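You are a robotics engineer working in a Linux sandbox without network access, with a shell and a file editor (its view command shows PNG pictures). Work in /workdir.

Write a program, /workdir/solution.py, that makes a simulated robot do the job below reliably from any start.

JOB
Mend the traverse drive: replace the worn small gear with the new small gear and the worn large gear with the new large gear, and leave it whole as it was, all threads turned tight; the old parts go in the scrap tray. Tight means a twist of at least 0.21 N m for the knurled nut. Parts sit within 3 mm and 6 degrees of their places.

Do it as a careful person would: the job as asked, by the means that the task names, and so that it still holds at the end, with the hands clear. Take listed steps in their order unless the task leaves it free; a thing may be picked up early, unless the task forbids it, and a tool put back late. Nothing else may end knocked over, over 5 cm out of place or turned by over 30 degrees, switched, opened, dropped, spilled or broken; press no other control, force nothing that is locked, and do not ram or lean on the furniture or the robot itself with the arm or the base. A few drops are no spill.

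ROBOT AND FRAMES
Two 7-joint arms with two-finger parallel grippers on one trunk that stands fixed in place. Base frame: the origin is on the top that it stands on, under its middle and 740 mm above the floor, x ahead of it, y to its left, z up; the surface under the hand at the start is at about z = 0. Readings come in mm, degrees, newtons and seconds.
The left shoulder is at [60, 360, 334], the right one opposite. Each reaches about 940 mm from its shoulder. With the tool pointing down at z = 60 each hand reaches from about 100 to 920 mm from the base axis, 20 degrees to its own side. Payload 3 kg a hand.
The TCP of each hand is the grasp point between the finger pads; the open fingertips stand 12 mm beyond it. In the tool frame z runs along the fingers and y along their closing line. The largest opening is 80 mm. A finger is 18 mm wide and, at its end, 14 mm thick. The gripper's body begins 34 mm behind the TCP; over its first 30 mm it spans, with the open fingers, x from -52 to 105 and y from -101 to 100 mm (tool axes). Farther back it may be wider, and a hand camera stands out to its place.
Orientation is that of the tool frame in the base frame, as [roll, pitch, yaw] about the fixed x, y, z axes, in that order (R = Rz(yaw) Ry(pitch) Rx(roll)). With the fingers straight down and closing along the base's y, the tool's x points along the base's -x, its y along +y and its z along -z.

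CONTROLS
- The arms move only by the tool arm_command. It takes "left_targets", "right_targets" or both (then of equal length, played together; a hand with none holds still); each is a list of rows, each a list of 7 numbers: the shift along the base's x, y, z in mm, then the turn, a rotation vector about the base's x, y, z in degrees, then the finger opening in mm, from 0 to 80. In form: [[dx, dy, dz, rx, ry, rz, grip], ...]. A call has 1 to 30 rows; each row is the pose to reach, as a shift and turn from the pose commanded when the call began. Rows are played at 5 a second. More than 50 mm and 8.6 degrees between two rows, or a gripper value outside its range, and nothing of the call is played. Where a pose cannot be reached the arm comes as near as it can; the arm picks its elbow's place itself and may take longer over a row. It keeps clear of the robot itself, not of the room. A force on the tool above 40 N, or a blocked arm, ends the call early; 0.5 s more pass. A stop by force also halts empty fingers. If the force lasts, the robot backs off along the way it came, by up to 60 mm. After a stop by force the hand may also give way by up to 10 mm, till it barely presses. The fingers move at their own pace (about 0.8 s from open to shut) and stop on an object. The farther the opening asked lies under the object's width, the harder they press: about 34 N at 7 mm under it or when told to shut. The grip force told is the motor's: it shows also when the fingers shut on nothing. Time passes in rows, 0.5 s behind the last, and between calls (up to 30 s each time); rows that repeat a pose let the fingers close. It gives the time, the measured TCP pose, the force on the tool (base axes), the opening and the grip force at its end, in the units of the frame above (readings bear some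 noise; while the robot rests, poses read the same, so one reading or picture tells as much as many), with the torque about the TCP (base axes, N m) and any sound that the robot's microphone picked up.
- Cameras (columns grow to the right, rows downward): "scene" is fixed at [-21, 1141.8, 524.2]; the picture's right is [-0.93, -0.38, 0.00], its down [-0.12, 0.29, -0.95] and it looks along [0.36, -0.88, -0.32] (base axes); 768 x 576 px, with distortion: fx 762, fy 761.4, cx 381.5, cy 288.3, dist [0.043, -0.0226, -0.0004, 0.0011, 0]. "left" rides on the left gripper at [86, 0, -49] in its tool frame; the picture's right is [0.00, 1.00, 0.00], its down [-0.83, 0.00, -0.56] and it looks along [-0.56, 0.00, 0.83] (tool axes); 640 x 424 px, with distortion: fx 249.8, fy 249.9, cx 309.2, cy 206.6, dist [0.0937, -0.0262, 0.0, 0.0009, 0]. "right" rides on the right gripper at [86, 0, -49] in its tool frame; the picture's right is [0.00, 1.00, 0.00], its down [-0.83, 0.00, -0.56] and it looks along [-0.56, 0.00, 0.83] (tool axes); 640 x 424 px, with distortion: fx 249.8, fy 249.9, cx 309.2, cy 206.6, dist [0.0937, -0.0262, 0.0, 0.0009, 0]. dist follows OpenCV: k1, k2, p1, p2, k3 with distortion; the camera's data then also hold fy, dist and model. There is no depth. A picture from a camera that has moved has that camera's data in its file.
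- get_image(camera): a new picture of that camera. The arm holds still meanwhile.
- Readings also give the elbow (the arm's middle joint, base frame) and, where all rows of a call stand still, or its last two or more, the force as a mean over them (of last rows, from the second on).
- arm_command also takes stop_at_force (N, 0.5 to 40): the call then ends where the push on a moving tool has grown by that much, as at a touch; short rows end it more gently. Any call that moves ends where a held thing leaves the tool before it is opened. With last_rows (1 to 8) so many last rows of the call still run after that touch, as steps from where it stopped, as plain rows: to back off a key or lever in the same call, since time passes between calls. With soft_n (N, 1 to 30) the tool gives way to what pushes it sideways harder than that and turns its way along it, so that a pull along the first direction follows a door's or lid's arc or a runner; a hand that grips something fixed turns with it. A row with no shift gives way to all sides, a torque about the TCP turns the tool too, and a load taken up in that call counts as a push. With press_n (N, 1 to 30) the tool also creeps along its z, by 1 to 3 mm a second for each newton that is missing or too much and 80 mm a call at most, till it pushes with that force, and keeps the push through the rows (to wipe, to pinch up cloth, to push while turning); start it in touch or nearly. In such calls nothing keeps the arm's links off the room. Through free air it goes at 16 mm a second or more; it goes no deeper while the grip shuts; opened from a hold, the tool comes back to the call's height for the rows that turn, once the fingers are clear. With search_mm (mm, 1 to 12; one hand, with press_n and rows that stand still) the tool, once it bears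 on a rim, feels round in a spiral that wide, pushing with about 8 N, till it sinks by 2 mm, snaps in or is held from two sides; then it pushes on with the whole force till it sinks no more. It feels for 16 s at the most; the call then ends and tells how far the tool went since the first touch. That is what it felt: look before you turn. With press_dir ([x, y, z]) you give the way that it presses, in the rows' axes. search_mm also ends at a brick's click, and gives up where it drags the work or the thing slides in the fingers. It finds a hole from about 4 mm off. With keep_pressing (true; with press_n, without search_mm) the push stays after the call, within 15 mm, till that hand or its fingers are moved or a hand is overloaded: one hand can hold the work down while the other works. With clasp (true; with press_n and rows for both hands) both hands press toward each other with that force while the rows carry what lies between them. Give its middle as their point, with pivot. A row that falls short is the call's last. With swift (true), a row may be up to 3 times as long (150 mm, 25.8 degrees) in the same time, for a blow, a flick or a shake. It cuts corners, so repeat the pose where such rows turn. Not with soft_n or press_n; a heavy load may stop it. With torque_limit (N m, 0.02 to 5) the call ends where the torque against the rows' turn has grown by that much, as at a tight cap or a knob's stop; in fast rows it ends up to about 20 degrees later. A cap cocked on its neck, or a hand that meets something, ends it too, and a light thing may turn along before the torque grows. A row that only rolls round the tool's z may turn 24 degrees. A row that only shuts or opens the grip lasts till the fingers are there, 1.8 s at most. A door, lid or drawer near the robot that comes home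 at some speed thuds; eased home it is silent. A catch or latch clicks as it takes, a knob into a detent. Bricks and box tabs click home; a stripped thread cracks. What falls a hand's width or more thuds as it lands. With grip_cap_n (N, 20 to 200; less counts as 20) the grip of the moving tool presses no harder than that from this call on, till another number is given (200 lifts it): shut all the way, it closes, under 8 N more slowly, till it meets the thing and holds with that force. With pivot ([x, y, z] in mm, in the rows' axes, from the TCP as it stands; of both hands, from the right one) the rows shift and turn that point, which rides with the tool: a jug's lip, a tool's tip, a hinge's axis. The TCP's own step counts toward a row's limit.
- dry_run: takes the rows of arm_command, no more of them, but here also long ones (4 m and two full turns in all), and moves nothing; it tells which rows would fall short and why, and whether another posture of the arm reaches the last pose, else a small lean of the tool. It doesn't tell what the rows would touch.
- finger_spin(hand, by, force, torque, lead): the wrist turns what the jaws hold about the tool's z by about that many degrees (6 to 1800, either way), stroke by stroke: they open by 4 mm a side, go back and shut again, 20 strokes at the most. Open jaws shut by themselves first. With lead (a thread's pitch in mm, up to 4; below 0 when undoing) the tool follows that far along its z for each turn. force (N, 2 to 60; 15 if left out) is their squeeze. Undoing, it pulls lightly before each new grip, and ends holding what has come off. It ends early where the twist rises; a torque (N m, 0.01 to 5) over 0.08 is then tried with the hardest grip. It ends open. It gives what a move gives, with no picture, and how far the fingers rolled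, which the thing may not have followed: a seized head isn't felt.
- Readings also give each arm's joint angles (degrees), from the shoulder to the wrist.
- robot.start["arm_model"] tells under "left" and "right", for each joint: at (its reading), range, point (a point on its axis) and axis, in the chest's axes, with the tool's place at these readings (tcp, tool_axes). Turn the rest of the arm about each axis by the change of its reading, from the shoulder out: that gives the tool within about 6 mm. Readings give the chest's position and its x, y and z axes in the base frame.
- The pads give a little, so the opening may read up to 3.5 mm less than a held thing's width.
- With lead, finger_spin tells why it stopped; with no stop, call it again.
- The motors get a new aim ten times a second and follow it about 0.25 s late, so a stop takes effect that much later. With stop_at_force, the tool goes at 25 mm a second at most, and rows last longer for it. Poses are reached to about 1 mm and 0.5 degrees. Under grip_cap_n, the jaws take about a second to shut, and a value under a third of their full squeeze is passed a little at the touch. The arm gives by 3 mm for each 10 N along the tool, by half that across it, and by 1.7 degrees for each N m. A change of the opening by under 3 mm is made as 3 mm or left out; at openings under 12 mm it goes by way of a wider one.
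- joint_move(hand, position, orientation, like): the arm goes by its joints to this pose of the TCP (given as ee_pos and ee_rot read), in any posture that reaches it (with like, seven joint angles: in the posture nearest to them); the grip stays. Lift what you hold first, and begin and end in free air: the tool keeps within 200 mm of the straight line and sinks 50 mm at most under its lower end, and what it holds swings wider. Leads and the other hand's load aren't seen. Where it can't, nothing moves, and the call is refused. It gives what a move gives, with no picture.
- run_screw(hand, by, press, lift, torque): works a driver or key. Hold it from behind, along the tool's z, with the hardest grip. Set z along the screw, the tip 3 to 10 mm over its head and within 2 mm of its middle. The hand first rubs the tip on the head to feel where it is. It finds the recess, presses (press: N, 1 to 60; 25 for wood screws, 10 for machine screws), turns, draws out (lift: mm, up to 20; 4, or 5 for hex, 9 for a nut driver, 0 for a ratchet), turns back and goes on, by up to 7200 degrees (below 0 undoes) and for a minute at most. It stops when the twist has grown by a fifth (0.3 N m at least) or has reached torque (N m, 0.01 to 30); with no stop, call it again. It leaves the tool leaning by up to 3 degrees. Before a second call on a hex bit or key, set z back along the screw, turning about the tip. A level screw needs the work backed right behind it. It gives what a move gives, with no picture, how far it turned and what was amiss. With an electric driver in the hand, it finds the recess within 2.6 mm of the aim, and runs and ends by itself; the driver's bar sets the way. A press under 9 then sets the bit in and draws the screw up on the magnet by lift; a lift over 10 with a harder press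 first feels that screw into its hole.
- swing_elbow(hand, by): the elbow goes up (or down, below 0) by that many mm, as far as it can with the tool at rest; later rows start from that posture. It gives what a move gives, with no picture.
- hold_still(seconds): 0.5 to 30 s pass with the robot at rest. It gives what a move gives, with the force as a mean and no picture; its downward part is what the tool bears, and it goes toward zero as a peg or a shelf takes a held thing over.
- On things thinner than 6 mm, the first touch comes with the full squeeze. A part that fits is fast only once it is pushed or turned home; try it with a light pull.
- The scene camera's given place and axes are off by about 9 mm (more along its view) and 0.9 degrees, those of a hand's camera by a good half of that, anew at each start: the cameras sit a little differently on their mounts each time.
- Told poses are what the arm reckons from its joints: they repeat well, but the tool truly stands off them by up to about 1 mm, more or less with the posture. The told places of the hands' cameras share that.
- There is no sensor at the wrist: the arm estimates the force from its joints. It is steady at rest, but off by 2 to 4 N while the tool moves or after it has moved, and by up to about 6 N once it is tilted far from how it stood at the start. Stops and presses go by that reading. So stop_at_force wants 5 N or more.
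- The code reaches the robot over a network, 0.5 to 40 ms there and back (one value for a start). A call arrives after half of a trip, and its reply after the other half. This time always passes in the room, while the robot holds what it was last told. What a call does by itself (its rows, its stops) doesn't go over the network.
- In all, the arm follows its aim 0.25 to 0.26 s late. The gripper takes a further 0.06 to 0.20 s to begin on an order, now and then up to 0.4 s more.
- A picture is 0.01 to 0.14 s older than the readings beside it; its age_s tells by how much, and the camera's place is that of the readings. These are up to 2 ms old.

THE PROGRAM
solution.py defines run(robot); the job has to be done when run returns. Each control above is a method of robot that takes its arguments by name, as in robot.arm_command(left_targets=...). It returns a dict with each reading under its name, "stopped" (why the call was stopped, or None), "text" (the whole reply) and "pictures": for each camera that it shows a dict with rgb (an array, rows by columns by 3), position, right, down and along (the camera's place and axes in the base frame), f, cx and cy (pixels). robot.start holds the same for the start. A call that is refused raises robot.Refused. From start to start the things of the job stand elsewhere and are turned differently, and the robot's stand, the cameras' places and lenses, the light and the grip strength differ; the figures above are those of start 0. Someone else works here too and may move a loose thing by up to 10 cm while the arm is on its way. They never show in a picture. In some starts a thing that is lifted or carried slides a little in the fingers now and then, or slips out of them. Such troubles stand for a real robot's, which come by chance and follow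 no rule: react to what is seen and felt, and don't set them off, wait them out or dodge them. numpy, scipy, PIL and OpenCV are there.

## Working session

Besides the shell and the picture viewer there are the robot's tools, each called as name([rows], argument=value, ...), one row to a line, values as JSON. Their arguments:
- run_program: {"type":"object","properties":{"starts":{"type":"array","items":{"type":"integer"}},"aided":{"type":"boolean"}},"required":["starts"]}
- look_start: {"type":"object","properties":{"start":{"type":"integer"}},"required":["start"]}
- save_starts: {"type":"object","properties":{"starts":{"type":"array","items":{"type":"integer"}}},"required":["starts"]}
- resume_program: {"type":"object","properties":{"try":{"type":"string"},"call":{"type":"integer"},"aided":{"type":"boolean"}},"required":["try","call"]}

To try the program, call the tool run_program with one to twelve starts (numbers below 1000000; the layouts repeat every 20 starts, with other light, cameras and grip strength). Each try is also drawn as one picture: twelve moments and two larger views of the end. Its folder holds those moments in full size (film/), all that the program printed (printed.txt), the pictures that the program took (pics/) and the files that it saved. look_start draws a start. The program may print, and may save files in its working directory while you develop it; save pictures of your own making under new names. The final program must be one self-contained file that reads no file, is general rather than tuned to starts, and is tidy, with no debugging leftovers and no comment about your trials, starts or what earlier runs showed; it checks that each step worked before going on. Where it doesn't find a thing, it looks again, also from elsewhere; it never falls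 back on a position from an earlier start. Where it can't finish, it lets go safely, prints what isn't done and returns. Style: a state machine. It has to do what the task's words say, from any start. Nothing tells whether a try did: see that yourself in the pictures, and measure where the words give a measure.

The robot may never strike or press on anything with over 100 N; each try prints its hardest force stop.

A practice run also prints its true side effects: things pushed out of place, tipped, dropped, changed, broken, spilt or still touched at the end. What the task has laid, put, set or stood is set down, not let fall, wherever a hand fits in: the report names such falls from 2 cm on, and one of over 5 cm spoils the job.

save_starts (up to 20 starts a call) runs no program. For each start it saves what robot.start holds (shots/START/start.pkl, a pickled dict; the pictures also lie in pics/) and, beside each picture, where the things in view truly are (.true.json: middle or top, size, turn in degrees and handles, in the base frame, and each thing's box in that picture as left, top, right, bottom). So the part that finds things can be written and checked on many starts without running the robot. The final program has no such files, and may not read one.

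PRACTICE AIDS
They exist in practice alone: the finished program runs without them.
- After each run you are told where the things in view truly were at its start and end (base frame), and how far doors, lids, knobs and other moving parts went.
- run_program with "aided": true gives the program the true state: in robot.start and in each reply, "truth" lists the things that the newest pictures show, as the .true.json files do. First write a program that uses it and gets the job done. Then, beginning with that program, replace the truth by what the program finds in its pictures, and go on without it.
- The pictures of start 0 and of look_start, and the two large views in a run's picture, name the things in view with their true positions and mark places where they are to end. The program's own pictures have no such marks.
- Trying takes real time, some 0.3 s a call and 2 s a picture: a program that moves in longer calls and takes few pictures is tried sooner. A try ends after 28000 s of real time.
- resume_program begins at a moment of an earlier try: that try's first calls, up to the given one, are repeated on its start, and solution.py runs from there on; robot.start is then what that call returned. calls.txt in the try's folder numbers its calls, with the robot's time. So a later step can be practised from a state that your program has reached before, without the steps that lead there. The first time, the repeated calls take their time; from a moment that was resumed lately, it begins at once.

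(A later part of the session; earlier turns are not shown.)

```bash
cd /workdir && awk '{print $4}' runs/046_start213/calls.txt | sort | uniq -c; awk 'NF>4' runs/046_start213/calls.txt | head; echo; grep -n -v -E "arm_command|get_image|dry_run" runs/046_start213/calls.txt | cut -c1-100 | head -70; ls runs/046_start213 runs/046_start213/film; ls src dev; cat build.sh
```

```text
    274 arm_command
     78 dry_run
     12 finger_spin
     74 get_image
      1 hold_still
      8 swing_elbow

1:1 1.1 s hold_still
6:6 8.1 s swing_elbow
10:10 14.5 s swing_elbow
21:21 29.7 s swing_elbow
42:42 63.0 s swing_elbow
64:64 170.3 s finger_spin
71:71 249.4 s finger_spin
79:79 286.3 s finger_spin
100:100 323.8 s swing_elbow
110:110 406.7 s finger_spin
119:119 495.9 s finger_spin
129:129 541.3 s finger_spin
266:266 751.7 s swing_elbow
349:349 933.0 s finger_spin
358:358 1008.3 s finger_spin
367:367 1052.9 s finger_spin
379:379 1071.5 s swing_elbow
414:414 1192.6 s finger_spin
423:423 1272.3 s finger_spin
432:432 1347.8 s finger_spin
440:440 1361.1 s swing_elbow
runs/046_start213:
calls.txt
film
film.png
pics
printed.txt
solution.py

runs/046_start213/film:
00_0s.png
01_26s.png
02_50s.png
03_78s.png
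04_183s.png
05_286s.png
06_407s.png
07_573s.png
08_708s.png
09_933s.png
10_1124s.png
11_1369s.png
dev:
base.py
bencherr.py
bundle.py
cases.py
e1.py
e10.py
e2.py
e3.py
e4.py
e4b.py
e5.py
e6.py
e7.py
e8.py
e9.py
g.pkl
geo.py
held.py
hooks.py
hull.py
lib.py
mont.py
nutyaw.py
pin.py
q.sh
reachmap.py
sil.py
su.pkl
su_cases.py
sub.py
sum.sh
t1.py
t10.py
t11.py
t12.py
t137.py
t137b.py
t2.py
t3.py
t4.py
t5.py
t6.py
t7.py
t8.py
t9.py
t_bridge.py
t_bright.py
t_cams.py
t_cols.py
t_cover.py
t_far.py
t_j.py
t_loc.py
t_loc2.py
t_pin2.py
t_su.py
t_white.py
tv.py
x_droplab.py
x_drops.py
x_fold.py
x_hull.py
x_reach.py
x_slips.py
x_stretch.py

src:
a_core.py
b_view.py
c_parts.py
d_find.py
e_bench.py
f_hand.py
g_job.py
#!/bin/sh
cd /workdir
if [ "$1" = final ]; then cat src/*.py > solution.py; else cat src/*.py dev/hooks.py $1 > solution.py; fi
python -m py_compile solution.py && wc -l solution.py
```

```bash
cd /workdir && grep -n -E "^(def|class) |^    def " solution.py
```

```text
23:def turn(rotvec):
27:def rotvec_of(matrix):
31:def yawed(angle):
35:def wrap(angle):
39:def bearing(vector):
43:def apart(a, b):
48:def leaning_to(axis):
55:def pointing_down(heading, tilt=0.0):
60:def heading_of(tool_axes):
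64:class Pose:
65:    def __init__(self, p=(0, 0, 0), R=None):
69:    def __call__(self, points):
72:    def __mul__(self, other):
75:    def inv(self):
78:    def shifted(self, by):
81:    def at_height(self, z):
84:    def at_least(self, z):
88:    def nudged(self, step):
92:    def is_near(self, other, distance, angle):
96:    def axis(self):
100:    def tilt(self):
104:    def yaw(self):
108:class Box:
109:    def __init__(self, xs, ys, zs, margin=0.0):
113:    def distance(self, points):
117:    def skin(self, pitch):
123:class Cylinder:
124:    def __init__(self, radius, zs, x=0.0, y=0.0):
127:    def distance(self, points):
132:    def skin(self, pitch):
138:class Placed:
141:    def __init__(self, solid, pose):
144:    def distance(self, points):
147:    def skin(self, pitch):
152:class Edge:
161:    def placed(self, pose):
165:def circle(radius, z, channel, x=0.0, y=0.0, count=24, hole=False, **rest):
171:def rectangle(xs, ys, z, channel, count=6, **rest):
180:class Patch:
186:    def placed(self, pose):
190:def ring(radius, z, x=0.0, y=0.0, count=12):
194:def frame(xs, ys, z, count=7):
198:class Shape:
201:    def __init__(self, solids, edges=(), patches=()):
205:    def distance(self, points):
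208:    def skins(self, pitch):
214:    def skin(self, pitch):
217:    def joined(self, others):
241:def tool_pose(reading, side):
246:def balanced(picture):
257:class View:
260:    def __init__(self, picture, tool, opening, mount):
272:    def place_camera(self, mount):
277:    def without(self, things, margin=3):
284:    def from_tool(self):
290:    def channel(self, name):
295:    def mask(self, colour):
304:    def project(self, points, camera=None):
315:    def on_plane(self, pixel, z):
322:    def scale_at(self, point):
326:    def sample(self, image, pixels):
332:    def shows(self, pixels):
337:    def cover(self, shape, pose, margin=0):
348:class Trace:
351:    def __init__(self, view, shape, pose):
373:    def fall(self, pixels):
383:    def slide(self, reach):
393:    def snap(self, reach):
405:    def misses(self, pose, camera=None):
408:    def residuals(self, pose, camera=None):
411:    def support(self, pose):
416:def solve(residuals, count):
418:    def softened(x):
424:def fit(shape, pose, views, spread, slide=0.0, reaches=(4, 2.5, 1.5)):
431:    def stepped(x):
436:    def residuals(x):
456:def best_fit(shape, seeds, views, spread, slide):
462:def calibrate(shape, pose, views):
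466:    def unpack(x):
469:    def residuals(x):
532:class Grip:
538:    def opening(self):
544:class Kind:
555:    def is_round(self):
559:    def headings(self):
564:def gear_kind(root, colour, channel):
594:def finger_shape(opening):
609:def patch_scores(shape, views, turns, places):
622:def match(shape, views, centre, reach, yaws):
636:def blobs(view, colour, z, areas):
647:def on_bench(point):
651:def locate(shape, views, colour, z, areas, reach, yaws):
663:def coloured_share(shape, pose, view):
672:def discs(view, kind):
697:def round_guesses(view, pixel):
703:def bridge_guesses(view, pixel):
713:def sightings(kind, view):
725:class Outline:
728:    def __init__(self, view, kind, point):
739:    def sight_line(self):
748:    def score(self, pose):
764:def fit_outline(kind, views, point):
774:    def pose_at(x, attitude):
778:    def cost(x, attitude):
795:def tipped_sightings(kind, view):
803:class Place(Enum):
813:class Part:
821:    def tip(self):
826:    def may_be_tipped(self):
834:class Bench:
835:    def __init__(self):
848:    def assembly(self, but=None):
853:    def lying(self, but=None):
857:    def obstacles(self, but=None):
863:    def whereabouts(self, part):
867:    def uncluttered(self, view, part=None):
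877:    def read_overviews(self, drive_too=False):
889:    def spot(self, part, views, least):
905:    def review(self, view, but):
912:    def bare(self, points):
920:    def free_spots(self, kind):
932:    def tray_spots(self):
936:    def over_drive(self, point):
940:    def in_tray(self, point):
945:def footprint(kind):
960:class Setback(Exception):
964:class OutOfReach(Setback):
968:class Hand:
969:    def __init__(self, robot, side, readings):
979:    def call(self, control, **arguments):
985:    def pose(self):
989:    def width(self):
993:    def joints(self):
997:    def elbow(self):
1001:    def is_folded(self):
1006:    def is_contorted(self):
1010:    def look(self):
1014:    def past_load(self, view):
1020:    def azimuth(self, point):
1023:    def heading_for(self, point, wrist):
1027:    def stretch(self, point):
1034:    def strain(self, tool):
1039:    def shape(self, opening=None, hold=None):
1044:    def sweep(self, waypoints, step, degrees):
1061:    def rows(self, poses):
1071:    def can_follow(self, waypoints):
1075:    def routes(self, goal, middle, low):
1086:    def take_route(self, routes, bench, then=()):
1100:    def travel(self, goal, bench, then=(), low=False):
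1103:    def outward(self, point):
1107:    def easier_way(self):
1112:    def back_off(self, bench):
1121:    def make_room(self, bench):
1128:    def climbs(self):
1136:    def go_to_gate(self, bench):
1150:    def play(self, poses, **options):
1163:    def go(self, *waypoints, step=35.0):
1168:    def settle(self, goal):
1174:    def feel_to(self, goal, force):
1186:    def rise(self, by, way=UP):
1189:    def twist(self, angles, **options):
1194:    def raise_elbow(self):
1198:    def go_by_joints(self, goal):
1205:    def park(self):
1213:    def set_fingers(self, opening):
1218:    def grips(self, grip):
1221:    def take(self, part, pose, grip):
1231:    def let_go(self, place):
1239:    def holds_rim(self):
1242:    def check_hold(self):
1259:    def tool_for(self, target, heading, tilt=None):
1273:    def gate(self):
1277:def clearance(shape, tool, obstacles):
1284:def finger_depth(tilt):
1289:def grasp_pose(kind, pose, heading, tilt=0, offset=(0, 0, 0)):
1295:def rim_pose(kind, pose, heading, tilt):
1319:class State(Enum):
1342:class Mender:
1345:    def __init__(self, robot):
1360:    def part(self):
1363:    def run(self):
1374:    def enter(self, state):
1377:    def set_back(self, why, state):
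1389:    def use(self, hand):
1397:    def withdraw(self):
1403:    def reach(self, options, what, opening=None):
1426:    def roomy(self, options, opening, but=None, loaded=False):
1441:    def errand(self, hand):
1446:    def handicaps(self):
1451:    def blame(self, hand, heading):
1456:    def look_at(self, point, distance, best_tilt=10, unlike=()):
1471:    def close_in(self, guess):
1485:    def seat_in(self, view):
1491:    def height_over(self, seat, view, guesses):
1497:    def go_astray(self, near, why):
1501:    def over_part(self, options, grip):
1508:    def over_seat(self, hands, headings):
1519:    def come_down(self, grasp, way=UP):
1525:    def over_nut(self, wound):
1540:    def spin(self, grasp, **arguments):
1549:    def set_down(self, spots, place, is_free):
1578:    def carry_cost(self, spot):
1581:    def parking_spots(self):
1605:    def over_with_load(self, headings, turn_by=0):
1622:    def survey(self):
1645:    def calibrate(self):
1668:    def choose(self):
1693:    def unscrew(self):
1702:    def pull_off(self):
1712:    def find(self):
1722:    def size_up(self):
1745:    def turn_up(self):
1764:    def pick_up(self):
1792:    def put_aside(self):
1805:    def scrap(self):
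1819:    def seat(self):
1835:    def start_nut(self):
1855:    def check_seat(self):
1872:    def tighten(self):
1883:    def inspect(self):
1903:    def recover(self):
1919:    def unload(self):
1927:    def give_up(self):
1938:def run(robot):
```

```bash
cd /workdir && sed -n 955,1260p solution.py
```

```text
CARRY_Z, HIGH_Z = 100.0, 335.0  # of the TCP: a held part clears the drive; the hand clears everything
CAMERA_AT, CAMERA_AXIS = np.array([86.0, 0, -49]), np.array([-0.56, 0, 0.83])
WRIST_MIDDLE = -45.0  # of the last joint's range


class Setback(Exception):
    """A step did not go as it should."""


class OutOfReach(Setback):
    """There is no clear way to where a hand has to go."""


class Hand:
    def __init__(self, robot, side, readings):
        self.robot, self.side, self.readings = robot, side, readings
        self.sign = 1 if side == "left" else -1
        self.shoulder = np.array([60, 360 * self.sign, 0.0])
        self.opening = 80.0
        self.mount = Pose()
        self.drive = None  # the drive's pose as this arm reckons it
        self.part = self.grip = None  # what it holds, and how
        self.grasped = self.hold = None  # that part's pose in the tool's frame: when it was taken, and now

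    def call(self, control, **arguments):
        reply = getattr(self.robot, control)(**arguments)
        self.readings.update({name: value for name, value in reply.items() if name.startswith(("left_", "right_"))})
        return reply

    @property
    def pose(self):
        return tool_pose(self.readings, self.side)

    @property
    def width(self):
        return self.readings[self.side + "_grip_width"]

    @property
    def joints(self):
        return self.readings[self.side + "_joint angles"]

    @property
    def elbow(self):
        return np.array(self.readings[self.side + "_elbow"], float)

    @property
    def is_folded(self):
        """The wrist has passed its straight posture and bends backward, which it cannot do far."""
        return self.joints[5] < 0 and abs(self.joints[4]) > 75

    @property
    def is_contorted(self):
        """The elbow or the wrist has come round."""
        return abs(self.joints[2]) > 60 or abs(self.joints[4]) > 75

    def look(self):
        picture = self.call("get_image", camera=self.side)["pictures"][self.side]
        return View(picture, self.pose, self.width, self.mount)

    def past_load(self, view):
        """A view without what the hand holds."""
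        return view.without([(self.part.kind.shape, view.tool * self.hold)], margin=6) if self.part else view

    # Planning.

    def azimuth(self, point):
        return bearing(point - self.shoulder)

    def heading_for(self, point, wrist):
        """The heading that puts the last joint at about that angle."""
        return 180 + self.azimuth(point) + self.sign * wrist

    def stretch(self, point):
        """How awkward it is to work at a point: 0 is easy, and from about 3 on it may be out of reach."""
        reach = apart(point, self.shoulder)
        shortfalls = ((390 - reach) / 60, (reach - 680) / 65, (310 - apart(point, (60, -440 * self.sign))) / 25,
                      (190 - apart(point, (0, 0))) / 40)  # own base, full stretch, the other arm's base, the trunk
        return ((reach - 540) / 400) ** 2 + sum(max(shortfall, 0) ** 2 for shortfall in shortfalls)

    def strain(self, tool):
        """How awkward a pose is; 0 is easy."""
        wrist = wrap(self.sign * (heading_of(tool.R) - self.heading_for(tool.p, WRIST_MIDDLE)))
        return self.stretch(tool.p - 150 * tool.axis) + (max(abs(wrist) - 100, 0) / 30) ** 2

    def shape(self, opening=None, hold=None):
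        """The room that the hand takes, in the tool's frame."""
        others = [(finger_shape(self.width if opening is None else opening), Pose())]
        return GRIPPER_BODY.joined(others + ([(self.part.kind.shape, hold)] if hold else []))

    def sweep(self, waypoints, step, degrees):
        """Poses through the waypoints, leg by leg, with the wrist turned whichever way stays in its range."""
        legs, start, wrist = [], self.pose, self.joints[6]
        for goal in waypoints:
            twist = wrap(heading_of(goal.R) - heading_of(start.R))
            wrist += self.sign * (twist - wrap(self.azimuth(goal.p) - self.azimuth(start.p)))
            if abs(wrist - WRIST_MIDDLE) > 180 and abs(twist) > 1:
                unwind = 360 * np.sign(wrist - WRIST_MIDDLE)
                twist, wrist = twist - self.sign * unwind, wrist - unwind
            swing = rotvec_of(yawed(-twist) @ goal.R @ start.R.T)
            count = max(np.linalg.norm(goal.p - start.p) / step, np.hypot(twist, np.linalg.norm(swing)) / degrees)
            if count > 0.01:
                legs.append([Pose(start.p + (goal.p - start.p) * s, yawed(twist * s) @ turn(swing * s) @ start.R)
                             for s in np.linspace(0, 1, int(count) + 2)[1:]])
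                start = goal
        return legs

    def rows(self, poses):
        """Poses as the rows of a call; a turn that passes 180 degrees runs on instead of changing its sign."""
        now, rows, rotvec = self.pose, [], np.zeros(3)
        for pose in poses:
            short = rotvec_of(pose.R @ now.R.T)
            long = short * (1 - 360 / max(np.linalg.norm(short), 1e-9))
            rotvec = short if np.linalg.norm(short - rotvec) <= np.linalg.norm(long - rotvec) else long
            rows.append([*(pose.p - now.p), *rotvec, self.opening])
        return {self.side + "_targets": np.array(rows).tolist()}

    def can_follow(self, waypoints):
        poses = sum(self.sweep(waypoints, 150, 45), [])
        return not poses or "fall short" not in self.call("dry_run", **self.rows(poses[:30]))["text"]

    def routes(self, goal, middle, low):
        """Ways to a pose, the plainest first; with low, only those that keep a load near the table."""
        heights = [LOAD_Z + self.grip.at[2], CARRY_Z] if self.part else [CARRY_Z]
        for z in heights if low and self.part else [*heights, 170, HIGH_Z]:
            start, end = self.pose.at_least(z), goal.at_least(z)
            yield [start, end, goal]
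            if z < HIGH_Z:
                yield [start, Pose(start.p, end.R), end, goal]
                yield [start, Pose(end.p, start.R), end, goal]
                yield [start, Pose(middle + z * UP, start.R), Pose(middle + z * UP, end.R), end, goal]

    def take_route(self, routes, bench, then=()):
        """Goes by the first route that is clear and in reach, as the poses in then are. Tells if there was one."""
        shape, obstacles = self.shape(hold=self.hold), bench.obstacles()

        def is_clear(route):
            needed = min(8.0, *(clearance(shape, pose, obstacles) - 0.5 for pose in (self.pose, route[-1])))
            return all(clearance(shape, pose, obstacles) > needed for leg in self.sweep(route, 15, 6) for pose in leg)

        for route in itertools.islice(filter(is_clear, routes), 5):
            if self.can_follow([*route, *then]):
                self.go(*route)
                return True
        return False

    def travel(self, goal, bench, then=(), low=False):
        return self.take_route(self.routes(goal, bench.drive.p, low), bench, then)

    def outward(self, point):
        """The level way from the arm's base to a point."""
        return yawed(self.azimuth(point))[:, 0]

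    def easier_way(self):
        """The level way in which the arm gets less stretched or cramped."""
        wrist = self.pose.p - 150 * self.pose.axis
        return min((yawed(angle)[:, 0] for angle in range(0, 360, 15)), key=lambda way: self.stretch(wrist + 50 * way))

    def back_off(self, bench):
        """Lifts the hand clear: straight up if the arm can, else by way of an easier place."""
        now, top, easy = self.pose, self.pose.at_least(CARRY_Z), self.easier_way()
        ways = (-now.axis, easy, easy + np.cross(UP, easy), easy - np.cross(UP, easy))
        if self.can_follow([top, top.shifted(20 * UP)]):
            self.go(top, step=6.0)
        elif not self.take_route(([now.shifted(50 * way), top.shifted(70 * way)] for way in ways), bench):
            self.raise_elbow()

    def make_room(self, bench):
        """Gets the arm out of a posture from which few ways lead on."""
        if self.elbow[2] < 480:
            self.raise_elbow()
        if not self.can_follow([self.pose.at_least(CARRY_Z)]):
            self.back_off(bench)

    def climbs(self):
        """Ways up above everything; those that lean the tool toward the elbow keep the wrist nearly straight."""
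        now, easy = self.pose, self.easier_way()
        pivot, plumb = yawed(bearing(self.elbow - now.p))[:, 1], pointing_down(heading_of(now.R))
        for by, lean in itertools.product((0, 100), (0, 30, 50)):
            yield [Pose(now.at_least(CARRY_Z).p, turn(lean / 2 * pivot) @ plumb),
                   Pose(now.at_least(HIGH_Z).p + by * easy, turn(lean * pivot) @ plumb)]

    def go_to_gate(self, bench):
        """Goes to the gate by a plain route, else up and over everything, else by the joints."""
        if not self.is_folded:
            self.make_room(bench)
            now, gate, easy = self.pose, self.gate(), self.easier_way()
            over = ([now.at_least(CARRY_Z), now.at_least(HIGH_Z).shifted(by * easy), gate] for by in (0, 60, 120, 200))
            if now.p[2] < 280 and self.travel(gate, bench) or self.take_route(over, bench):
                return
        if self.pose.p[2] < HIGH_Z - 5 and not self.take_route(self.climbs(), bench):
            self.go(self.pose.at_least(CARRY_Z), self.pose.at_least(HIGH_Z))
        self.go_by_joints(self.gate())

    # Moving.

    def play(self, poses, **options):
        """Plays poses as rows. Gives the reason if the arm stopped."""
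        for first in range(0, len(poses), 30):
            batch = poses[first:first + 30]
            stopped = self.call("arm_command", **self.rows(batch), **options)["stopped"]
            if self.part and not self.grips(self.grip):
                raise Setback(f"the {self.part.name} slipped out of the fingers")
            if stopped:
                return stopped
            if "press_n" not in options and np.linalg.norm(self.pose.p - batch[-1].p) > 9:
                raise Setback(f"the {self.side} arm fell short")
        return None

    def go(self, *waypoints, step=35.0):
        stopped = self.play([pose for leg in self.sweep(waypoints, step, 7.5) for pose in leg + leg[-1:]])
        if stopped:
            raise Setback(f"the {self.side} arm was stopped: {stopped}")

    def settle(self, goal):
        """Comes to a nearby pose as exactly as the arm can."""
        for _ in range(3):
            if not self.pose.is_near(goal, 0.3, 0.25):
                self.go(goal, step=12.0)

    def feel_to(self, goal, force):
        """Goes slowly to a pose, or till the tool touches. Gives the way that is left, along the move."""
        way = goal.p - self.pose.p
        way /= max(np.linalg.norm(way), 1e-9)
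        left = float((goal.p - self.pose.p) @ way)
        for _ in range(4):
            touched = self.play(sum(self.sweep([goal], 1.7 if self.part else 2.5, 4.0), []), stop_at_force=force)
            before, left = left, float((goal.p - self.pose.p) @ way)
            if not touched or before - left < 2.5 or left < 2.5:
                break
        return left

    def rise(self, by, way=UP):
        self.go(self.pose.shifted(by * way), step=6.0)

    def twist(self, angles, **options):
        """Turns the held part about the vertical through its middle, to one angle after the other."""
        now, axis = self.pose, Pose((self.pose * self.hold).p)
        self.play([axis * Pose(R=yawed(angle)) * axis.inv() * now for angle in angles], **options)

    def raise_elbow(self):
        if self.joints[3] > 60:  # an arm that is nearly straight has no room to swing it
            self.call("swing_elbow", hand=self.side, by=200)

    def go_by_joints(self, goal):
        """Goes to a pose high above the bench, and ends with the elbow up."""
        wrist = self.sign * wrap(heading_of(goal.R) - self.heading_for(goal.p, 0))
        self.call("joint_move", hand=self.side, position=goal.p.tolist(),
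                  orientation=Rotation.from_matrix(goal.R).as_euler("xyz", degrees=True).tolist(),
                  like=[-self.sign * self.azimuth(goal.p), -30, 0, 147, 0, 62, wrist])

    def park(self):
        """Goes from the gate to rest, and there takes up its plain posture again."""
        rest = Pose([230, 700 * self.sign, HIGH_Z], pointing_down(180 + 20 * self.sign))
        self.go(rest)
        self.raise_elbow()
        if self.is_contorted:
            self.go_by_joints(rest)

    def set_fingers(self, opening):
        self.opening = float(np.clip(opening, 0, 80))
        if abs(self.opening - self.width) > 1.5:
            self.call("arm_command", **self.rows([self.pose]))

    def grips(self, grip):
        return grip.width - grip.slack < self.width < grip.width + 3

    def take(self, part, pose, grip):
        """Shuts the fingers on a part that lies at a pose."""
        self.set_fingers(grip.width - grip.slack - 2.5)
        self.call("arm_command", **self.rows([self.pose] * 2))
        if not self.grips(grip):
            raise Setback(f"the fingers missed the {part.name}")
        hold = self.pose.inv() * pose
        self.grasped = self.hold = hold.shifted([0, -hold(grip.at)[1], 0])
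        self.part, self.grip, part.place = part, grip, Place.HELD

    def let_go(self, place):
        """Opens the fingers on the held part, which is then in that place."""
        self.part.place, self.part.pose, opening = place, self.pose * self.hold, self.grip.opening
        self.part = self.grip = self.grasped = self.hold = None
        self.set_fingers(opening)
        self.call("arm_command", **self.rows([self.pose]))

    @property
    def holds_rim(self):
        return self.grip is self.part.kind.rim

    def check_hold(self):
        """Measures how the held part sits in the fingers, in which it may have slid or swung. Gives the view."""
        view, kind = self.look(), self.part.kind
        if self.holds_rim:
            return view
        shape, near, down = kind.held_shape or kind.shape, [view.from_tool()], -view.tool.R[2]
        slid = [self.grasped.shifted(by * down) for by in (0, 3, 6, 9)]
        hold, support = best_fit(shape, slid, near, (0.8, 0.5, 3, 0, 1.5, 0), slide=3)
        if support < 0.5:
            swung = [Pose(R=turn([0, swing, 0])) * seed for swing in (-30, -15, 15, 30) for seed in slid[::2]]
            other, its_support = best_fit(shape, swung, near, (2, 0.5, 3, 0, 8, 0), slide=9)
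            if its_support > max(0.55, support + 0.15):
                hold, support = other, its_support
        if support > 0.35:
            self.hold = hold
        return view

    def tool_for(self, target, heading, tilt=None):
        """The tool's pose that puts the held part at a pose.
```

```bash
cd /workdir && sed -n 1300,1939p solution.py
```

```text
    return tool.at_least(max(points[:, 2].min(), 0) + finger_depth(tilt) + 1.5)


# ---------------------------------------------------------------- the job

HOVER = 45.0  # from which a hand comes down on a part
TIGHT_TORQUE = 0.3  # N m
MOST_SETBACKS = 14  # for one step
TIPPED = 35.0  # the lean from which a part has to be turned up
RIM_TILTS = range(-30, 61, 5)  # of a hand near the table
GRASPS = ([(tilt, (0, 0, 0)) for tilt in (0, 15, -15, 30, -30, 42, 52)]  # each with the tool's offset in its own frame
          + [(tilt, (aside, 0, -6)) for tilt in (0, 15, -15) for aside in (0, 6, -6)])
GOALS = {Place.LOOSE: "taken off", Place.SCRAPPED: "in the scrap tray", Place.MOUNTED: "fitted"}

STATIONS = (  # for the overviews: x, y on the hand's own side, tilt; a later round looks from elsewhere
    {"left": ((380, 330, 30), (380, 60, 30), (430, 130, 0)), "right": ((380, 240, 30), (430, 180, 0))},
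    {"left": ((470, 420, 30), (330, 120, 38), (480, 0, 15)), "right": ((470, 340, 25), (330, 60, 38))})


class State(Enum):
    SURVEY = auto()
    CALIBRATE = auto()
    CHOOSE = auto()
    UNSCREW = auto()
    PULL_OFF = auto()
    FIND = auto()
    SIZE_UP = auto()
    TURN_UP = auto()
    PICK_UP = auto()
    PUT_ASIDE = auto()
    SCRAP = auto()
    SEAT = auto()
    START_NUT = auto()
    CHECK_SEAT = auto()
    TIGHTEN = auto()
    INSPECT = auto()
    RECOVER = auto()
    UNLOAD = auto()
    GIVE_UP = auto()
    DONE = auto()


class Mender:
    """The state machine. Each state is the method of its name, which gives the next state."""

    def __init__(self, robot):
        self.robot, self.bench = robot, Bench()
        readings = dict(robot.hold_still(seconds=0.5))
        self.hands = [Hand(robot, side, readings) for side in ("left", "right")]
        self.hand = None  # the one at work; the other rests
        bench = self.bench
        self.steps = ([(part, Place.LOOSE) for part in (*bench.nuts, bench.bridge)]
                      + [(part, Place.SCRAPPED) for part in bench.worn]
                      + [(part, Place.MOUNTED) for part in (*bench.new, bench.bridge, *bench.nuts[::-1])])
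        self.setbacks = self.surveys = self.inspections = 0
        self.overviews = []  # each with the hand that took it
        self.grasp = None  # the hand and the heading with which the part was last approached
        self.tried = []  # for this step's setbacks: the hand, and the heading if it did not get hold of the part

    @property
    def part(self):
        return self.steps[0][0]

    def run(self):
        state = State.SURVEY
        while state is not State.DONE:
            try:
                state = self.enter(state if self.setbacks <= MOST_SETBACKS else State.GIVE_UP)
            except OutOfReach as trouble:
                free_hand = State.UNLOAD if state is State.PUT_ASIDE else State.PUT_ASIDE
                state = self.set_back(trouble, free_hand if self.hand and self.hand.part else State.RECOVER)
            except (Setback, self.robot.Refused) as trouble:
                state = self.set_back(trouble, State.RECOVER)

    def enter(self, state):
        return getattr(self, state.name.lower())()

    def set_back(self, why, state):
        """Notes what holds the step up, and gives the state that deals with it."""
        print(f"Held up: {why}.")
        self.setbacks += 1
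        if self.grasp:
            hand, heading = self.grasp
            self.tried.append((hand, [] if hand.part else [heading]))
        self.grasp = None
        return state

    # Shared moves.

    def use(self, hand):
        """Brings a hand to work, after the other has gone to rest."""
        if hand is not self.hand:
            self.withdraw()
            self.hand = hand
            hand.go(hand.gate())
        return hand

    def withdraw(self):
        if self.hand:
            self.hand.go_to_gate(self.bench)
            self.hand.park()
            self.hand = None

    def reach(self, options, what, opening=None):
        """Goes to the best option that is in reach, and gives its key. An option is (cost, hand, poses, key).

        The hand goes to the first of the poses; the others have to be in reach from there.
        """
        options = sorted(options, key=lambda option: option[0] + 0.7 * (option[1] is not self.hand))
        for hand in dict.fromkeys(option[1] for option in options):
            self.use(hand)
            if opening:
                hand.set_fingers(opening)
            if hand.is_folded and not hand.part:
                hand.go_to_gate(self.bench)
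            hand.make_room(self.bench)
            for spare in (8, 0):  # how much lower and nearer its own base the arm could still go
                failed = []
                for _, owner, poses, key in options:
                    end = poses[-1].shifted(-spare * (hand.outward(poses[-1].p) + UP))
                    if owner is hand and len(failed) < 20 and not any(end.is_near(pose, 30, 20) for pose in failed):
                        if hand.travel(poses[0], self.bench, then=[*poses[1:], end], low=spare > 0):
                            return key
                        failed.append(end)
        raise OutOfReach(f"no hand reaches {what}")

    def roomy(self, options, opening, but=None, loaded=False):
        """The easiest of the options whose poses are clear, with the cost of a tight fit added."""
        obstacles, kept = self.bench.obstacles(but), []
        for hand in self.hands:
            shape, own = hand.shape(opening, hand.hold if loaded else None), []
            for cost, owner, poses, key in sorted(options, key=lambda option: option[0]):
                if owner is hand and len(own) < 200:
                    gap = clearance(shape, poses[-1], obstacles)
                    way = (Pose(end.p + share * (start.p - end.p), start.R)
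                           for start, end in zip(poses, poses[1:]) for share in (1, 0.25, 0.5, 0.75))
                    if gap > 0.5 and all(clearance(shape, pose, obstacles) > 0.5 for pose in way):
                        own.append((cost + 3 / gap, hand, poses, key))
            kept += own
        return kept

    def errand(self, hand):
        """How awkward it is for a hand to bring the part where it is to end."""
        ends = self.bench.tray_spots() if self.part in self.bench.worn else [hand.drive * self.part.seat]
        return min((hand.stretch(end.p) for end in ends), default=0.0)

    def handicaps(self):
        """For each hand, how much worse than the other it is placed for that."""
        errands = {hand: self.errand(hand) for hand in self.hands}
        return {hand: min(errand - min(errands.values()), 4) for hand, errand in errands.items()}

    def blame(self, hand, heading):
        """The cost of trying again what has been tried."""
        return sum(0.5 * (used is hand) + sum(3 for before in failed if abs(wrap(2 * (heading - before))) < 40)
                   for used, failed in self.tried)

    def look_at(self, point, distance, best_tilt=10, unlike=()):
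        """Gives a clear view of a point, from another side than the views in unlike."""
        obstacles, options = cKDTree(self.bench.obstacles()), []
        for heading, tilt in itertools.product(range(0, 360, 30), (-10, 10, 30, 50)):
            axes = pointing_down(heading, tilt)
            tool, line = Pose(point - axes @ (CAMERA_AT + distance * CAMERA_AXIS), axes), axes @ CAMERA_AXIS
            blocked = obstacles.query(point - np.outer(np.arange(30, 130, 8), line))[0].min() < 8
            alike = sum(max(line @ view.camera.axis - 0.75, 0) for view in unlike)
            cost = abs(tilt - best_tilt) / 40 + 1.5 * blocked + 12 * alike
            for hand in self.hands:
                twist = abs(wrap(heading - heading_of(hand.pose.R)))
                options.append((cost + hand.strain(tool) + twist / 300, hand, [tool], None))
        self.reach(self.roomy(options, 60), "a place to look from", opening=60)
        return self.hand.look()

    def close_in(self, guess):
        """Looks for the part about a pose, from near and from afar. Tells if it was seen well."""
        part, views = self.part, []
        for distance in (180, 330, 180):
            point = guess(part.kind.grip.at) - 10 * UP
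            views.append(self.look_at(point, distance, unlike=views))
            seen = self.bench.spot(part, views[-1:], 0.7)
            if seen:
                guess = part.pose = seen[0]
                self.bench.review(views[-1], but=part)
                if part.may_be_tipped or distance == 180 and apart(guess(part.kind.grip.at), point) < 60:
                    return True
        return False

    def seat_in(self, view):
        """The pose of the part's seat, with the drive's place checked in a view from close by."""
        hand = self.hand
        drive, support = fit(self.bench.assembly(), hand.drive, [hand.past_load(view)], (0.4, 0.4, 0, 0, 0, 0.15))
        return (drive if support > 0.4 and apart(drive.p, hand.drive.p) < 2.5 else hand.drive) * self.part.seat

    def height_over(self, seat, view, guesses):
        """How far above its seat a view shows the part on its shaft or studs, or None."""
        shape = self.part.kind.shape
        pose, support = best_fit(shape, [seat.shifted(z * UP) for z in guesses], [view], (0.3, 0.3, 4, 0, 0, 0), 4.5)
        return pose.p[2] - seat.p[2] if support > 0.42 and coloured_share(shape, pose, view) > 0.5 else None

    def go_astray(self, near, why):
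        self.part.place, self.part.pose = Place.ASTRAY, near
        raise Setback(f"the {self.part.name} {why}")

    def over_part(self, options, grip):
        """Brings an open hand over the part by the best option. Gives its key, which begins with the heading."""
        options = self.roomy(options, grip.opening, but=self.part)
        key = self.reach(options, f"the {self.part.name}", grip.opening)
        self.grasp = self.hand, key[0]
        return key

    def over_seat(self, hands, headings):
        """Brings an open hand over the part on the drive. Gives the heading."""
        part, options = self.part, []
        for hand in hands:
            errand = self.errand(hand)
            for heading in headings:
                tool = grasp_pose(part.kind, hand.drive * part.seat, heading)
                cost = hand.strain(tool) + errand + self.blame(hand, heading)
                options.append((cost, hand, [tool.shifted(HOVER * UP), tool], (heading,)))
        return self.over_part(options, part.kind.grip)[0]

    def come_down(self, grasp, way=UP):
        hand = self.hand
        hand.settle(grasp.shifted(way * ((hand.pose.p - grasp.p) @ way)))
        if hand.feel_to(grasp, 8) > 2.5:
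            raise Setback(f"the fingers met something on the way down to the {self.part.name}")

    def over_nut(self, wound):
        """Brings the open hand over the nut on its stud, with the wrist wound that far from its middle.

        Gives the tool's pose on the nut, and how far the nut stands above its seat.
        """
        hand = min(self.hands, key=self.errand)
        middle = hand.heading_for((hand.drive * self.part.seat).p, WRIST_MIDDLE)
        heading = self.over_seat([hand], [middle + wound + more for more in (0, -25, 25)])
        view = hand.look()
        seat = self.seat_in(view)
        height = self.height_over(seat, view, (0, 4, 8))
        if height is None:
            self.go_astray(seat, "is not on its stud")
        return grasp_pose(NUT, seat.shifted(max(height, 0) * UP), heading), height

    def spin(self, grasp, **arguments):
        """Comes down round the nut and spins it. Gives why that stopped."""
        hand = self.hand
        self.come_down(grasp)
        self.part.place = Place.STARTED
        stopped = hand.call("finger_spin", hand=hand.side, **arguments)["stopped"] or ""
        hand.opening = min(hand.width, 80.0)
        return stopped

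    def set_down(self, spots, place, is_free):
        """Puts the held part down at the best of the spots, each given with its cost.

        is_free(spot, view) checks the spot from close by.
        """
        hand, part, kind, grip = self.hand, self.part, self.part.kind, self.hand.grip
        hand.check_hold()
        tilts = RIM_TILTS if hand.holds_rim else (None, 15) if place is Place.SCRAPPED else (None,)
        hover, beyond, allowed = (55, 0, 50) if hand.holds_rim else (35, 4, 11)  # a part may swing in a rim grip
        options = []
        for (cost, spot), heading, tilt in itertools.product(spots, kind.headings[::2], tilts):
            tool = hand.tool_for(spot, heading, tilt)
            twist, lean = abs(wrap(heading_of(tool.R) - heading_of(hand.pose.R))), (tool * hand.hold).tilt
            options.append((cost + hand.strain(tool) + twist / 200 + lean / 6, hand,
                            [tool.shifted(hover * UP), tool], (spot, heading, tilt)))
        spot, heading, tilt = self.reach(self.roomy(options, grip.opening, loaded=True), f"a place for the {part.name}")
        if not is_free(spot, hand.past_load(hand.check_hold())):
            raise Setback(f"the place for the {part.name} is not as it was")
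        tool = hand.tool_for(spot, heading, tilt)
        hand.settle(tool.at_height(hand.pose.p[2]))
        if hand.feel_to(tool.shifted(-beyond * UP), 6) > allowed:
            self.bench.taken_spots.append(spot(footprint(kind)))
            raise Setback(f"the {part.name} met something on the way down")
        hand.let_go(Place.ASTRAY if hand.holds_rim else place)
        part.pose = Pose([*part.pose.p[:2], spot.p[2]], spot.R)
        hand.rise(HOVER)
        if part.place is place and coloured_share(kind.shape, part.pose, hand.look()) < 0.5:
            self.go_astray(part.pose, "is not where it was put")

    def carry_cost(self, spot):
        return self.hand.stretch(spot.p) / 2 + apart(spot.p, self.hand.pose.p) / 200

    def parking_spots(self):
        """Free spots for the held part, each with its cost; best are those where it is easy to take again."""
        bench, kind, handicaps = self.bench, self.part.kind, self.handicaps()
        shape = self.hand.shape(kind.grip.opening)
        obstacles = np.vstack([bench.obstacles(), *((bench.drive * part.seat)(part.kind.shape.skin(8.0))
                                                    for part in bench.parts)])

        def cost(spot):
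            for_both = min(max(hand.stretch(spot.p) for hand in self.hands), 3)
            return self.carry_cost(spot) + apart(spot.p, bench.drive.p) / 200 + for_both / 3

        def is_handy(tool):
            return (any(hand.strain(tool) + handicaps[hand] < 2 for hand in self.hands)
                    and all(clearance(shape, tool.shifted(z * UP), obstacles) > 2.5 for z in (0, HOVER)))

        spacing, count = (50, 20) if self.hand.holds_rim else (0, 100)
        spots, handy = [], 0
        for spot in sorted(bench.free_spots(kind), key=cost):
            if handy < count and len(spots) < 3 * count and all(apart(spot.p, kept.p) >= spacing for _, kept in spots):
< truncated lines 301-347 >
..."""Finds from views round the drive how a hand's camera sits, and where that arm has the drive."""
        bench = self.bench
        hand = self.use(min((hand for hand in self.hands if not hand.drive), key=lambda hand: hand is not self.hand))
        views = []
        for wrist, along, z in ((55, 55, 135), (55, -55, 135), (-35, 0, 170), (-125, 0, 150)):
            axes = pointing_down(hand.heading_for(bench.drive.p, wrist), 10)
            if hand.travel(Pose(bench.drive([0, along, z + 5 * self.setbacks]) - 12 * axes[:, 0], axes), bench):
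                views.append(hand.look())
        if len(views) < 3:
            return self.set_back(f"the {hand.side} hand cannot look round the drive", State.SURVEY)
        mount, drive, quality = calibrate(bench.assembly(), bench.drive, views)
        if quality < 0.5:
            return self.set_back(f"the {hand.side} camera's views of the drive do not agree", State.SURVEY)
        hand.mount, hand.drive, bench.drive = mount, drive, drive
        for owner, view in self.overviews:
            view.place_camera(owner.mount)
        if all(hand.drive for hand in self.hands):
            bench.read_overviews()
            for gear in bench.new:
                gear.pose = next(iter(bench.spot(gear, bench.overviews, 0.8)), None)
        return State.CHOOSE

    def choose(self):
        """Picks the state that brings the present step on."""
        if not (self.bench.drive and self.bench.tray):
            return State.PUT_ASIDE if self.hand and self.hand.part else State.SURVEY
        if not all(hand.drive for hand in self.hands):
            return State.CALIBRATE
        while self.steps and self.part.place is self.steps[0][1]:
            self.steps.pop(0)
            self.setbacks, self.grasp, self.tried, self.bench.decoys = 0, None, [], []
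        if not self.steps:
            return State.INSPECT
        part, goal = self.steps[0]
        if part.place is Place.ASTRAY and part.pose and apart(part.pose.p, (self.bench.drive * part.seat).p) < 60:
            return State.CHECK_SEAT
        if part.place in (Place.LOOSE, Place.ASTRAY):
            return State.FIND
        if part.place is Place.HELD:
            if self.hand.holds_rim and goal is Place.MOUNTED:
                return State.PUT_ASIDE
            fitting = State.START_NUT if part.kind is NUT else State.SEAT
            return {Place.LOOSE: State.PUT_ASIDE, Place.SCRAPPED: State.SCRAP, Place.MOUNTED: fitting}[goal]
        if goal is Place.MOUNTED:
            return State.TIGHTEN
        return State.UNSCREW if part.kind is NUT else State.PULL_OFF

    def unscrew(self):
        for _ in range(7):
            grasp, _ = self.over_nut(-90)
            if "come off" in self.spin(grasp, by=-1800, force=30, torque=1.0, lead=-THREAD_PITCH):
                self.hand.take(self.part, Pose(self.hand.pose(NUT.grip.at)), NUT.grip)
                self.hand.rise(25)
                return State.CHOOSE
        raise Setback(f"the {self.part.name} does not come off")

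    def pull_off(self):
        part = self.part
        heading = self.over_seat(self.hands, part.kind.headings)
        hand = self.hand
        seat = self.seat_in(hand.look())
        self.come_down(grasp_pose(part.kind, seat, heading))
        hand.take(part, seat, part.kind.grip)
        hand.rise(part.tip + 12 - seat.p[2])
        return State.CHOOSE

    def find(self):
        """Looks for a loose part where it was last seen, or else where the overviews seem to show it."""
        part, bench = self.part, self.bench
        for guess in [part.pose] if part.pose else bench.spot(part, bench.overviews, 0.6)[:3]:
            with contextlib.suppress(OutOfReach):
                if self.close_in(guess):
                    return State.SIZE_UP if part.may_be_tipped else State.PICK_UP
        part.place, part.pose, bench.decoys = Place.ASTRAY, None, []
        return self.set_back(f"the {part.name} is not in sight", State.SURVEY)

    def size_up(self):
        """Sees from three sides how a round part lies that has fallen; a view in which it is hidden is left out."""
        part, bench, kind = self.part, self.bench, self.part.kind
        pose, looks, views = part.pose, [], []
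        while len(views) < 3 and len(looks) - len(views) < 3:
            middle = pose(kind.rim.at)
            looks.append(bench.uncluttered(self.look_at(middle, 160, unlike=looks), part))
            fitted, score = fit_outline(kind, views + looks[-1:], middle)
            if score > 0.68:
                pose, views = fitted, views + looks[-1:]
        if len(views) < 2:
            bench.decoys.append(part.pose)
            part.pose = None
            return self.set_back(f"the {part.name} is not where it seemed to be", State.SURVEY)
        part.pose = pose
        if part in bench.worn and bench.in_tray(pose(kind.rim.at)):
            part.place = Place.SCRAPPED
            return State.CHOOSE
        if pose.tilt > TIPPED:
            return State.TURN_UP
        part.pose, _ = best_fit(kind.shape, [Pose(pose.p), pose], views, (3, 3, 3, 6, 6, 0), slide=4.5)
        return State.PICK_UP

    def turn_up(self):
        """Takes a part that has tipped over by its rim, such that the hand can turn it as far upright as may be."""
        part, kind, pose = self.part, self.part.kind, self.part.pose
        options = []
        for hand, heading, tilt in itertools.product(self.hands, bearing(pose.axis) + np.arange(0, 360, 15), RIM_TILTS):
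            tool = rim_pose(kind, pose, heading, tilt)
            axis = pose.axis @ tool.R
            lean_left = min(Pose(R=pointing_down(0, end) @ tool.R.T @ pose.R).tilt for end in RIM_TILTS[::2])
            askew = 6 * abs(axis[1]) + 8 * abs(axis[1]) * np.hypot(axis[0], axis[2])  # rim, else faces, else corners
            cost = hand.strain(tool) + self.blame(hand, heading) + askew + lean_left / 10 + abs(tilt) / 100
            options.append((cost, hand, [tool.shifted(HOVER * UP), tool], (heading, tilt)))
        heading, tilt = self.over_part(options, kind.rim)
        if Outline(self.hand.look(), kind, pose(kind.rim.at)).score(pose) < 0.45:
            raise Setback(f"the {part.name} is no longer where it was")
        self.come_down(rim_pose(kind, pose, heading, tilt))
        self.hand.take(part, pose, kind.rim)
        self.hand.rise(30)
        return self.set_back(f"the {part.name} has tipped over", State.CHOOSE)

    def pick_up(self):
        """Takes a loose part from above; where there is no room for that, aslant or with the fingertips."""
        part, kind = self.part, self.part.kind
        handicaps, options = self.handicaps(), []
        for hand, heading, (tilt, offset) in itertools.product(self.hands, kind.headings, GRASPS):
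            tool = grasp_pose(kind, part.pose, heading, tilt, offset)
            awkward = 3 + abs(tilt) / 12 + np.linalg.norm(offset) / 2 if tilt or any(offset) else handicaps[hand]
            options.append((hand.strain(tool) + self.blame(hand, heading) + awkward, hand,
                            [tool.shifted(HOVER * part.pose.axis), tool], (heading, tilt, offset)))
        heading, tilt, offset = self.over_part(options, kind.grip)
        hand, flat = self.hand, part.pose.tilt < 5
        seed, lean = (Pose(part.pose.p, yawed(part.pose.yaw)), 0) if flat else (part.pose, 3)
        spread = (3, 3, 1.5, lean, lean, 0 if kind.is_round else 2)
        pose, support = fit(kind.shape, seed, [hand.look()], spread, slide=9)
        if support < 0.55:
            raise Setback(f"the {part.name} is no longer where it was")
        if flat and abs(pose.p[2]) < 3:
            pose = pose.at_height(0.0)
        part.pose = pose
        self.come_down(grasp_pose(kind, pose, heading, tilt, offset), pose.axis)
        hand.take(part, pose, kind.grip)
        hand.rise(max(30, STUD_TOP + 10 - pose.p[2]) if self.bench.over_drive(pose.p) else 30, pose.axis)
        hand.check_hold()
        if (tilt or any(offset)) and part not in self.bench.worn:
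            self.bench.taken_spots.append(pose(footprint(kind)))
            return self.set_back(f"the {part.name} is held awkwardly and has to be taken anew", State.PUT_ASIDE)
        return State.CHOOSE

    def put_aside(self):
        def is_free(spot, view):
            points = spot(footprint(self.part.kind))
            pixels = view.project(points)
            bare = view.sample(view.mask("table"), pixels)[view.shows(pixels)]
            if len(bare) > 4 and bare.mean() < 0.85:
                self.bench.taken_spots.append(points)
                return False
            return True

        self.set_down(self.parking_spots(), Place.LOOSE, is_free)
        return State.CHOOSE

    def scrap(self):
        def is_free(_, view):
            tray, support = fit(TRAY, self.bench.tray, [view], (8, 8, 0, 0, 0, 4), slide=12)
            moved = apart(tray.p, self.bench.tray.p) > 8
            self.bench.tray = tray if support > 0.25 else None
            return self.bench.tray and not moved

        def crowding(spot):
            return sum(max(75 - apart(spot.p, other.pose.p), 0) / 20 for other in self.bench.lying())

        spots = [(self.carry_cost(spot) + crowding(spot), spot) for spot in self.bench.tray_spots()]
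        self.set_down(spots, Place.SCRAPPED, is_free)
        return State.CHOOSE

    def seat(self):
        """Slides a gear onto its shaft, or the bridge onto the studs."""
        hand, kind = self.hand, self.part.kind
        _, home = self.over_with_load(range(0, 360, 15) if kind.is_round else (0,))
        for allowed, way in ((2, 1), (2, -1), (2, -1), (5, 1), (5, 1), (5, -1)):
            gap = hand.feel_to(hand.pose.at_height(home.p[2] - 2), 8) - 2
            if gap < allowed:
                hand.let_go(Place.ASTRAY)
                hand.rise(HOVER + 10)
                return State.CHECK_SEAT
            if kind.is_round and gap < 15:  # it stands on its neighbour's teeth
                hand.twist(way * np.array([0, 0, 3, 6, 9, 9, 9]), press_n=4)
            else:
                hand.play([hand.pose] * 2, press_n=10, search_mm=4)
        raise Setback(f"the {self.part.name} does not go home")

    def start_nut(self):
        """Sets a nut on its stud and gives it half a turn under a light push."""
        hand = self.hand
        middle = hand.heading_for((hand.drive * self.part.seat).p, WRIST_MIDDLE)
        seat, home = self.over_with_load([middle + 90 + more for more in (0, -20, 20)], turn_by=-180)

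        def on_thread():
            hand.check_hold()
            return (hand.pose * hand.hold).p[2] - seat.p[2] < THREAD_LENGTH + 2.5

        hand.feel_to(home.shifted(4 * UP), 6)
        if not on_thread():
            hand.play([hand.pose] * 2, press_n=8, search_mm=3)
        if not on_thread():
            raise Setback(f"the {self.part.name} does not find its stud")
        hand.twist(np.arange(-7.5, -181, -7.5), press_n=5)
        hand.let_go(Place.STARTED)
        hand.rise(HOVER)
        return State.CHOOSE

    def check_seat(self):
        """Sees whether the part that a hand has just left, or lost, sits on the drive."""
        part, views, height = self.part, [], None
        top = (self.bench.drive * part.seat)(part.kind.grip.at)
        while height is None and len(views) < 2:
            overhead = self.hand and not views and apart(self.hand.pose.p, top) < 20
            views.append(self.hand.look() if overhead else self.look_at(top, 150, unlike=views))
            seat = self.seat_in(views[-1])
            height = self.height_over(seat, views[-1], (0, 4, 8, 12))
        if height is None:
            return self.set_back(f"the {part.name} is not on its seat", State.FIND)
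        part.pose = seat.shifted(height * UP)
        if part.kind is not NUT and height > 2:
            return self.set_back(f"the {part.name} is not home", State.PICK_UP if part.kind.is_round else State.FIND)
        part.place = Place.STARTED if part.kind is NUT else Place.MOUNTED
        return State.CHOOSE

    def tighten(self):
        """Spins the nut down till it stands the torque and is seen to be home."""
        stopped = ""
        for _ in range(7):
            grasp, height = self.over_nut(90)
            if "twist" in stopped and height < 1.5:
                self.part.place = Place.MOUNTED
                return State.CHOOSE
            stopped = self.spin(grasp, by=1080, force=20, torque=TIGHT_TORQUE, lead=THREAD_PITCH)
        raise Setback(f"the {self.part.name} does not get tight")

    def inspect(self):
        """Makes sure that the worn gears still lie in the tray and, from well above, that both nuts are on."""
        bench = self.bench
        self.inspections += 1
        if self.inspections > 3:
            print("Not confirmed: the worn gears in the tray and the nuts on the drive.")
            return State.GIVE_UP
        between = 0.65 * bench.drive.p + 0.35 * bench.tray.p
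        for parts, point, distance in ((bench.worn, bench.tray.p, 220), (bench.nuts, between, 400)):
            view = self.look_at(point, distance, best_tilt=30)
            for part in parts:
                pose = bench.whereabouts(part)
                if coloured_share(part.kind.shape, pose, view) < 0.4:
                    self.steps.append((part, part.place))
                    part.place, part.pose = Place.ASTRAY, pose
        if self.steps:
            return State.CHOOSE
        print("The drive is mended.")
        return State.DONE

    def recover(self):
        """Takes stock of what the hand holds, and backs it off."""
        hand = self.hand
        if hand:
            hand.call("hold_still", seconds=1.0)
            if hand.part and not hand.grips(hand.grip):
                hand.let_go(Place.ASTRAY)
                self.part.pose = Pose([*self.part.pose.p[:2], 0])
            if not hand.part and hand.readings[hand.side + "_gripper_force"] > 5:
                hand.set_fingers(hand.width + 16)
            if hand.pose.p[2] < 280:
                hand.back_off(self.bench)
            if hand.is_contorted and not hand.part:
                self.withdraw()
        return State.CHOOSE

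    def unload(self):
        """Sets the held part on whatever is under it."""
        hand = self.hand
        hand.feel_to(hand.pose.at_height(10.0), 6)
        hand.let_go(Place.ASTRAY)
        hand.rise(HOVER)
        return State.RECOVER

    def give_up(self):
        """Puts down what is held, clears the hands away and tells what is left."""
        for move in (self.recover, self.put_aside, self.unload, self.withdraw):
            if self.hand and (self.hand.part or move in (self.recover, self.withdraw)):
                with contextlib.suppress(Setback, self.robot.Refused):
                    move()
        for part, goal in self.steps:
            print(f"Not done: the {part.name} is not {GOALS[goal]}.")
        return State.DONE


def run(robot):
    Mender(robot).run()
```

```bash
cd /workdir && cat dev/hooks.py
```

```text
# ---- dev hooks
import pickle as _pk, time as _time, traceback as _tb
_LOG=open('log.txt','w'); _N={'v':0,'c':0,'t':0.0,'truth':{}}
def _P(p): return None if p is None else f"({p.p[0]:.1f},{p.p[1]:.1f},{p.p[2]:.1f} h{heading_of(p.R) if p.R[2,2]<0 else p.yaw:.1f} t{min(p.tilt,180-p.tilt):.1f})"
def _log(*a): print(f"[{_N['t']:.0f} c{_N['c']}]",*a,file=_LOG,flush=True)
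_print=print
def print(*a,**k):
    if 'file' in k: return _print(*a,**k)
    _log('PRINT',*a)
    _print(*a)
_call=Hand.call
def _c(self,control,**k):
    r=_call(self,control,**k); _N['c']+=1; _N['t']=r.get('time_s',_N['t']); _N['last']=r
    for t in r.get('truth') or []:
        if 'centre' in t: _N['truth'][t['name']]=t
    ex=[l for l in r['text'].split('\n') if not l.startswith(('time_s','left_','right_','chest','left joints','right joints'))]
    s=self.side
    if control=='dry_run':
        if 'fall short' in r['text']: _log('  dry short',r['text'][:160].replace('\n',' | '))
    elif control!='get_image':
        o={a:b for a,b in k.items() if not a.endswith('targets') and a!='hand'}
        _log('  ',control[:6],s[0],len(k.get(s+'_targets',[])),o or '',_P(self.pose),'F',r.get(s+'_wrist_force'),'w',self.width,'q',[int(v) for v in self.readings[s+'_joint angles']],*ex)
    return r
Hand.call=_c
_look=Hand.look
def _l(self):
    v=_look(self); r=_N['last']; _N['v']+=1; v.no=_N['v']
    rec={k:x for k,x in self.readings.items() if k!='pictures'}; rec.update(pic=r['pictures'][self.side],hand=self.side,truth=r.get('truth'),mount=(self.mount.p,self.mount.R),state=_N.get('state'),hold=self.hold and (self.hold.p,self.hold.R),part=self.part and self.part.name)
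    _pk.dump(rec,open(f"v{_N['v']:03d}.pkl",'wb')); _log('  view',_N['v']); return v
Hand.look=_l
_enter=Mender.enter
def _e(self,state):
    _N['state']=state.name
    if state.name!='CHOOSE': _log('STATE',state.name,self.steps[0][0].name if self.steps else '')
    try: n=_enter(self,state)
    except (Setback,self.robot.Refused): raise
    except Exception: _log(_tb.format_exc()); raise
    if state.name in('SURVEY','CALIBRATE'):
        b=self.bench; _log('  bench',*map(_P,(b.drive,b.tray,b.board,b.leaflet,b.new[0].pose,b.new[1].pose)),[(h.mount.p.round(1).tolist(),_P(h.drive)) for h in self.hands])
    if state.name in('FIND','PUT_ASIDE','SCRAP','SIZE_UP') and self.steps: _log('  part',_P(self.part.pose))
    return n
Mender.enter=_e
_fit=fit
_best=best_fit
def best_fit(shape,seeds,views,spread,slide):
    _N['quiet']=1; r=_best(shape,seeds,views,spread,slide); _N['quiet']=0; pose=seeds[0]
    _log('  best v%s'%getattr(views[0],'no',''),_P(pose),'d',(r[0].p-pose.p).round(2).tolist(),'r',rotvec_of(r[0].R@pose.R.T).round(1).tolist(),'s %.2f'%r[1])
    return r
def fit(shape,pose,views,spread,**k):
    r=_fit(shape,pose,views,spread,**k)
    if spread[0]<10 and not _N.get('quiet'): _log('  fit v%s'%getattr(views[0],'no',''),len(shape.edges),_P(pose),'->',_P(r[0]),'d',(r[0].p-pose.p).round(2).tolist(),'r',rotvec_of(r[0].R@pose.R.T).round(1).tolist(),'s %.2f'%r[1])
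    return r
_cal=calibrate
def calibrate(*a):
    r=_cal(*a); _log('  calib q %.2f'%r[2]); return r
_sight=sightings
def sightings(kind,view):
    r=_sight(kind,view); _log('  sight v%s'%getattr(view,'no',''),[(_P(p),round(float(s),2)) for p,s in r[:3]]); return r
_fo=fit_outline
def fit_outline(kind,views,point):
    r=_fo(kind,views,point)
    if r[1]>0.55 or len(views)>1: _log('  outline',[getattr(v,'no','') for v in views],_P(r[0]),'tilt %.0f dir %.0f s %.2f'%(r[0].tilt,bearing(r[0].axis),r[1]))
    return r
```

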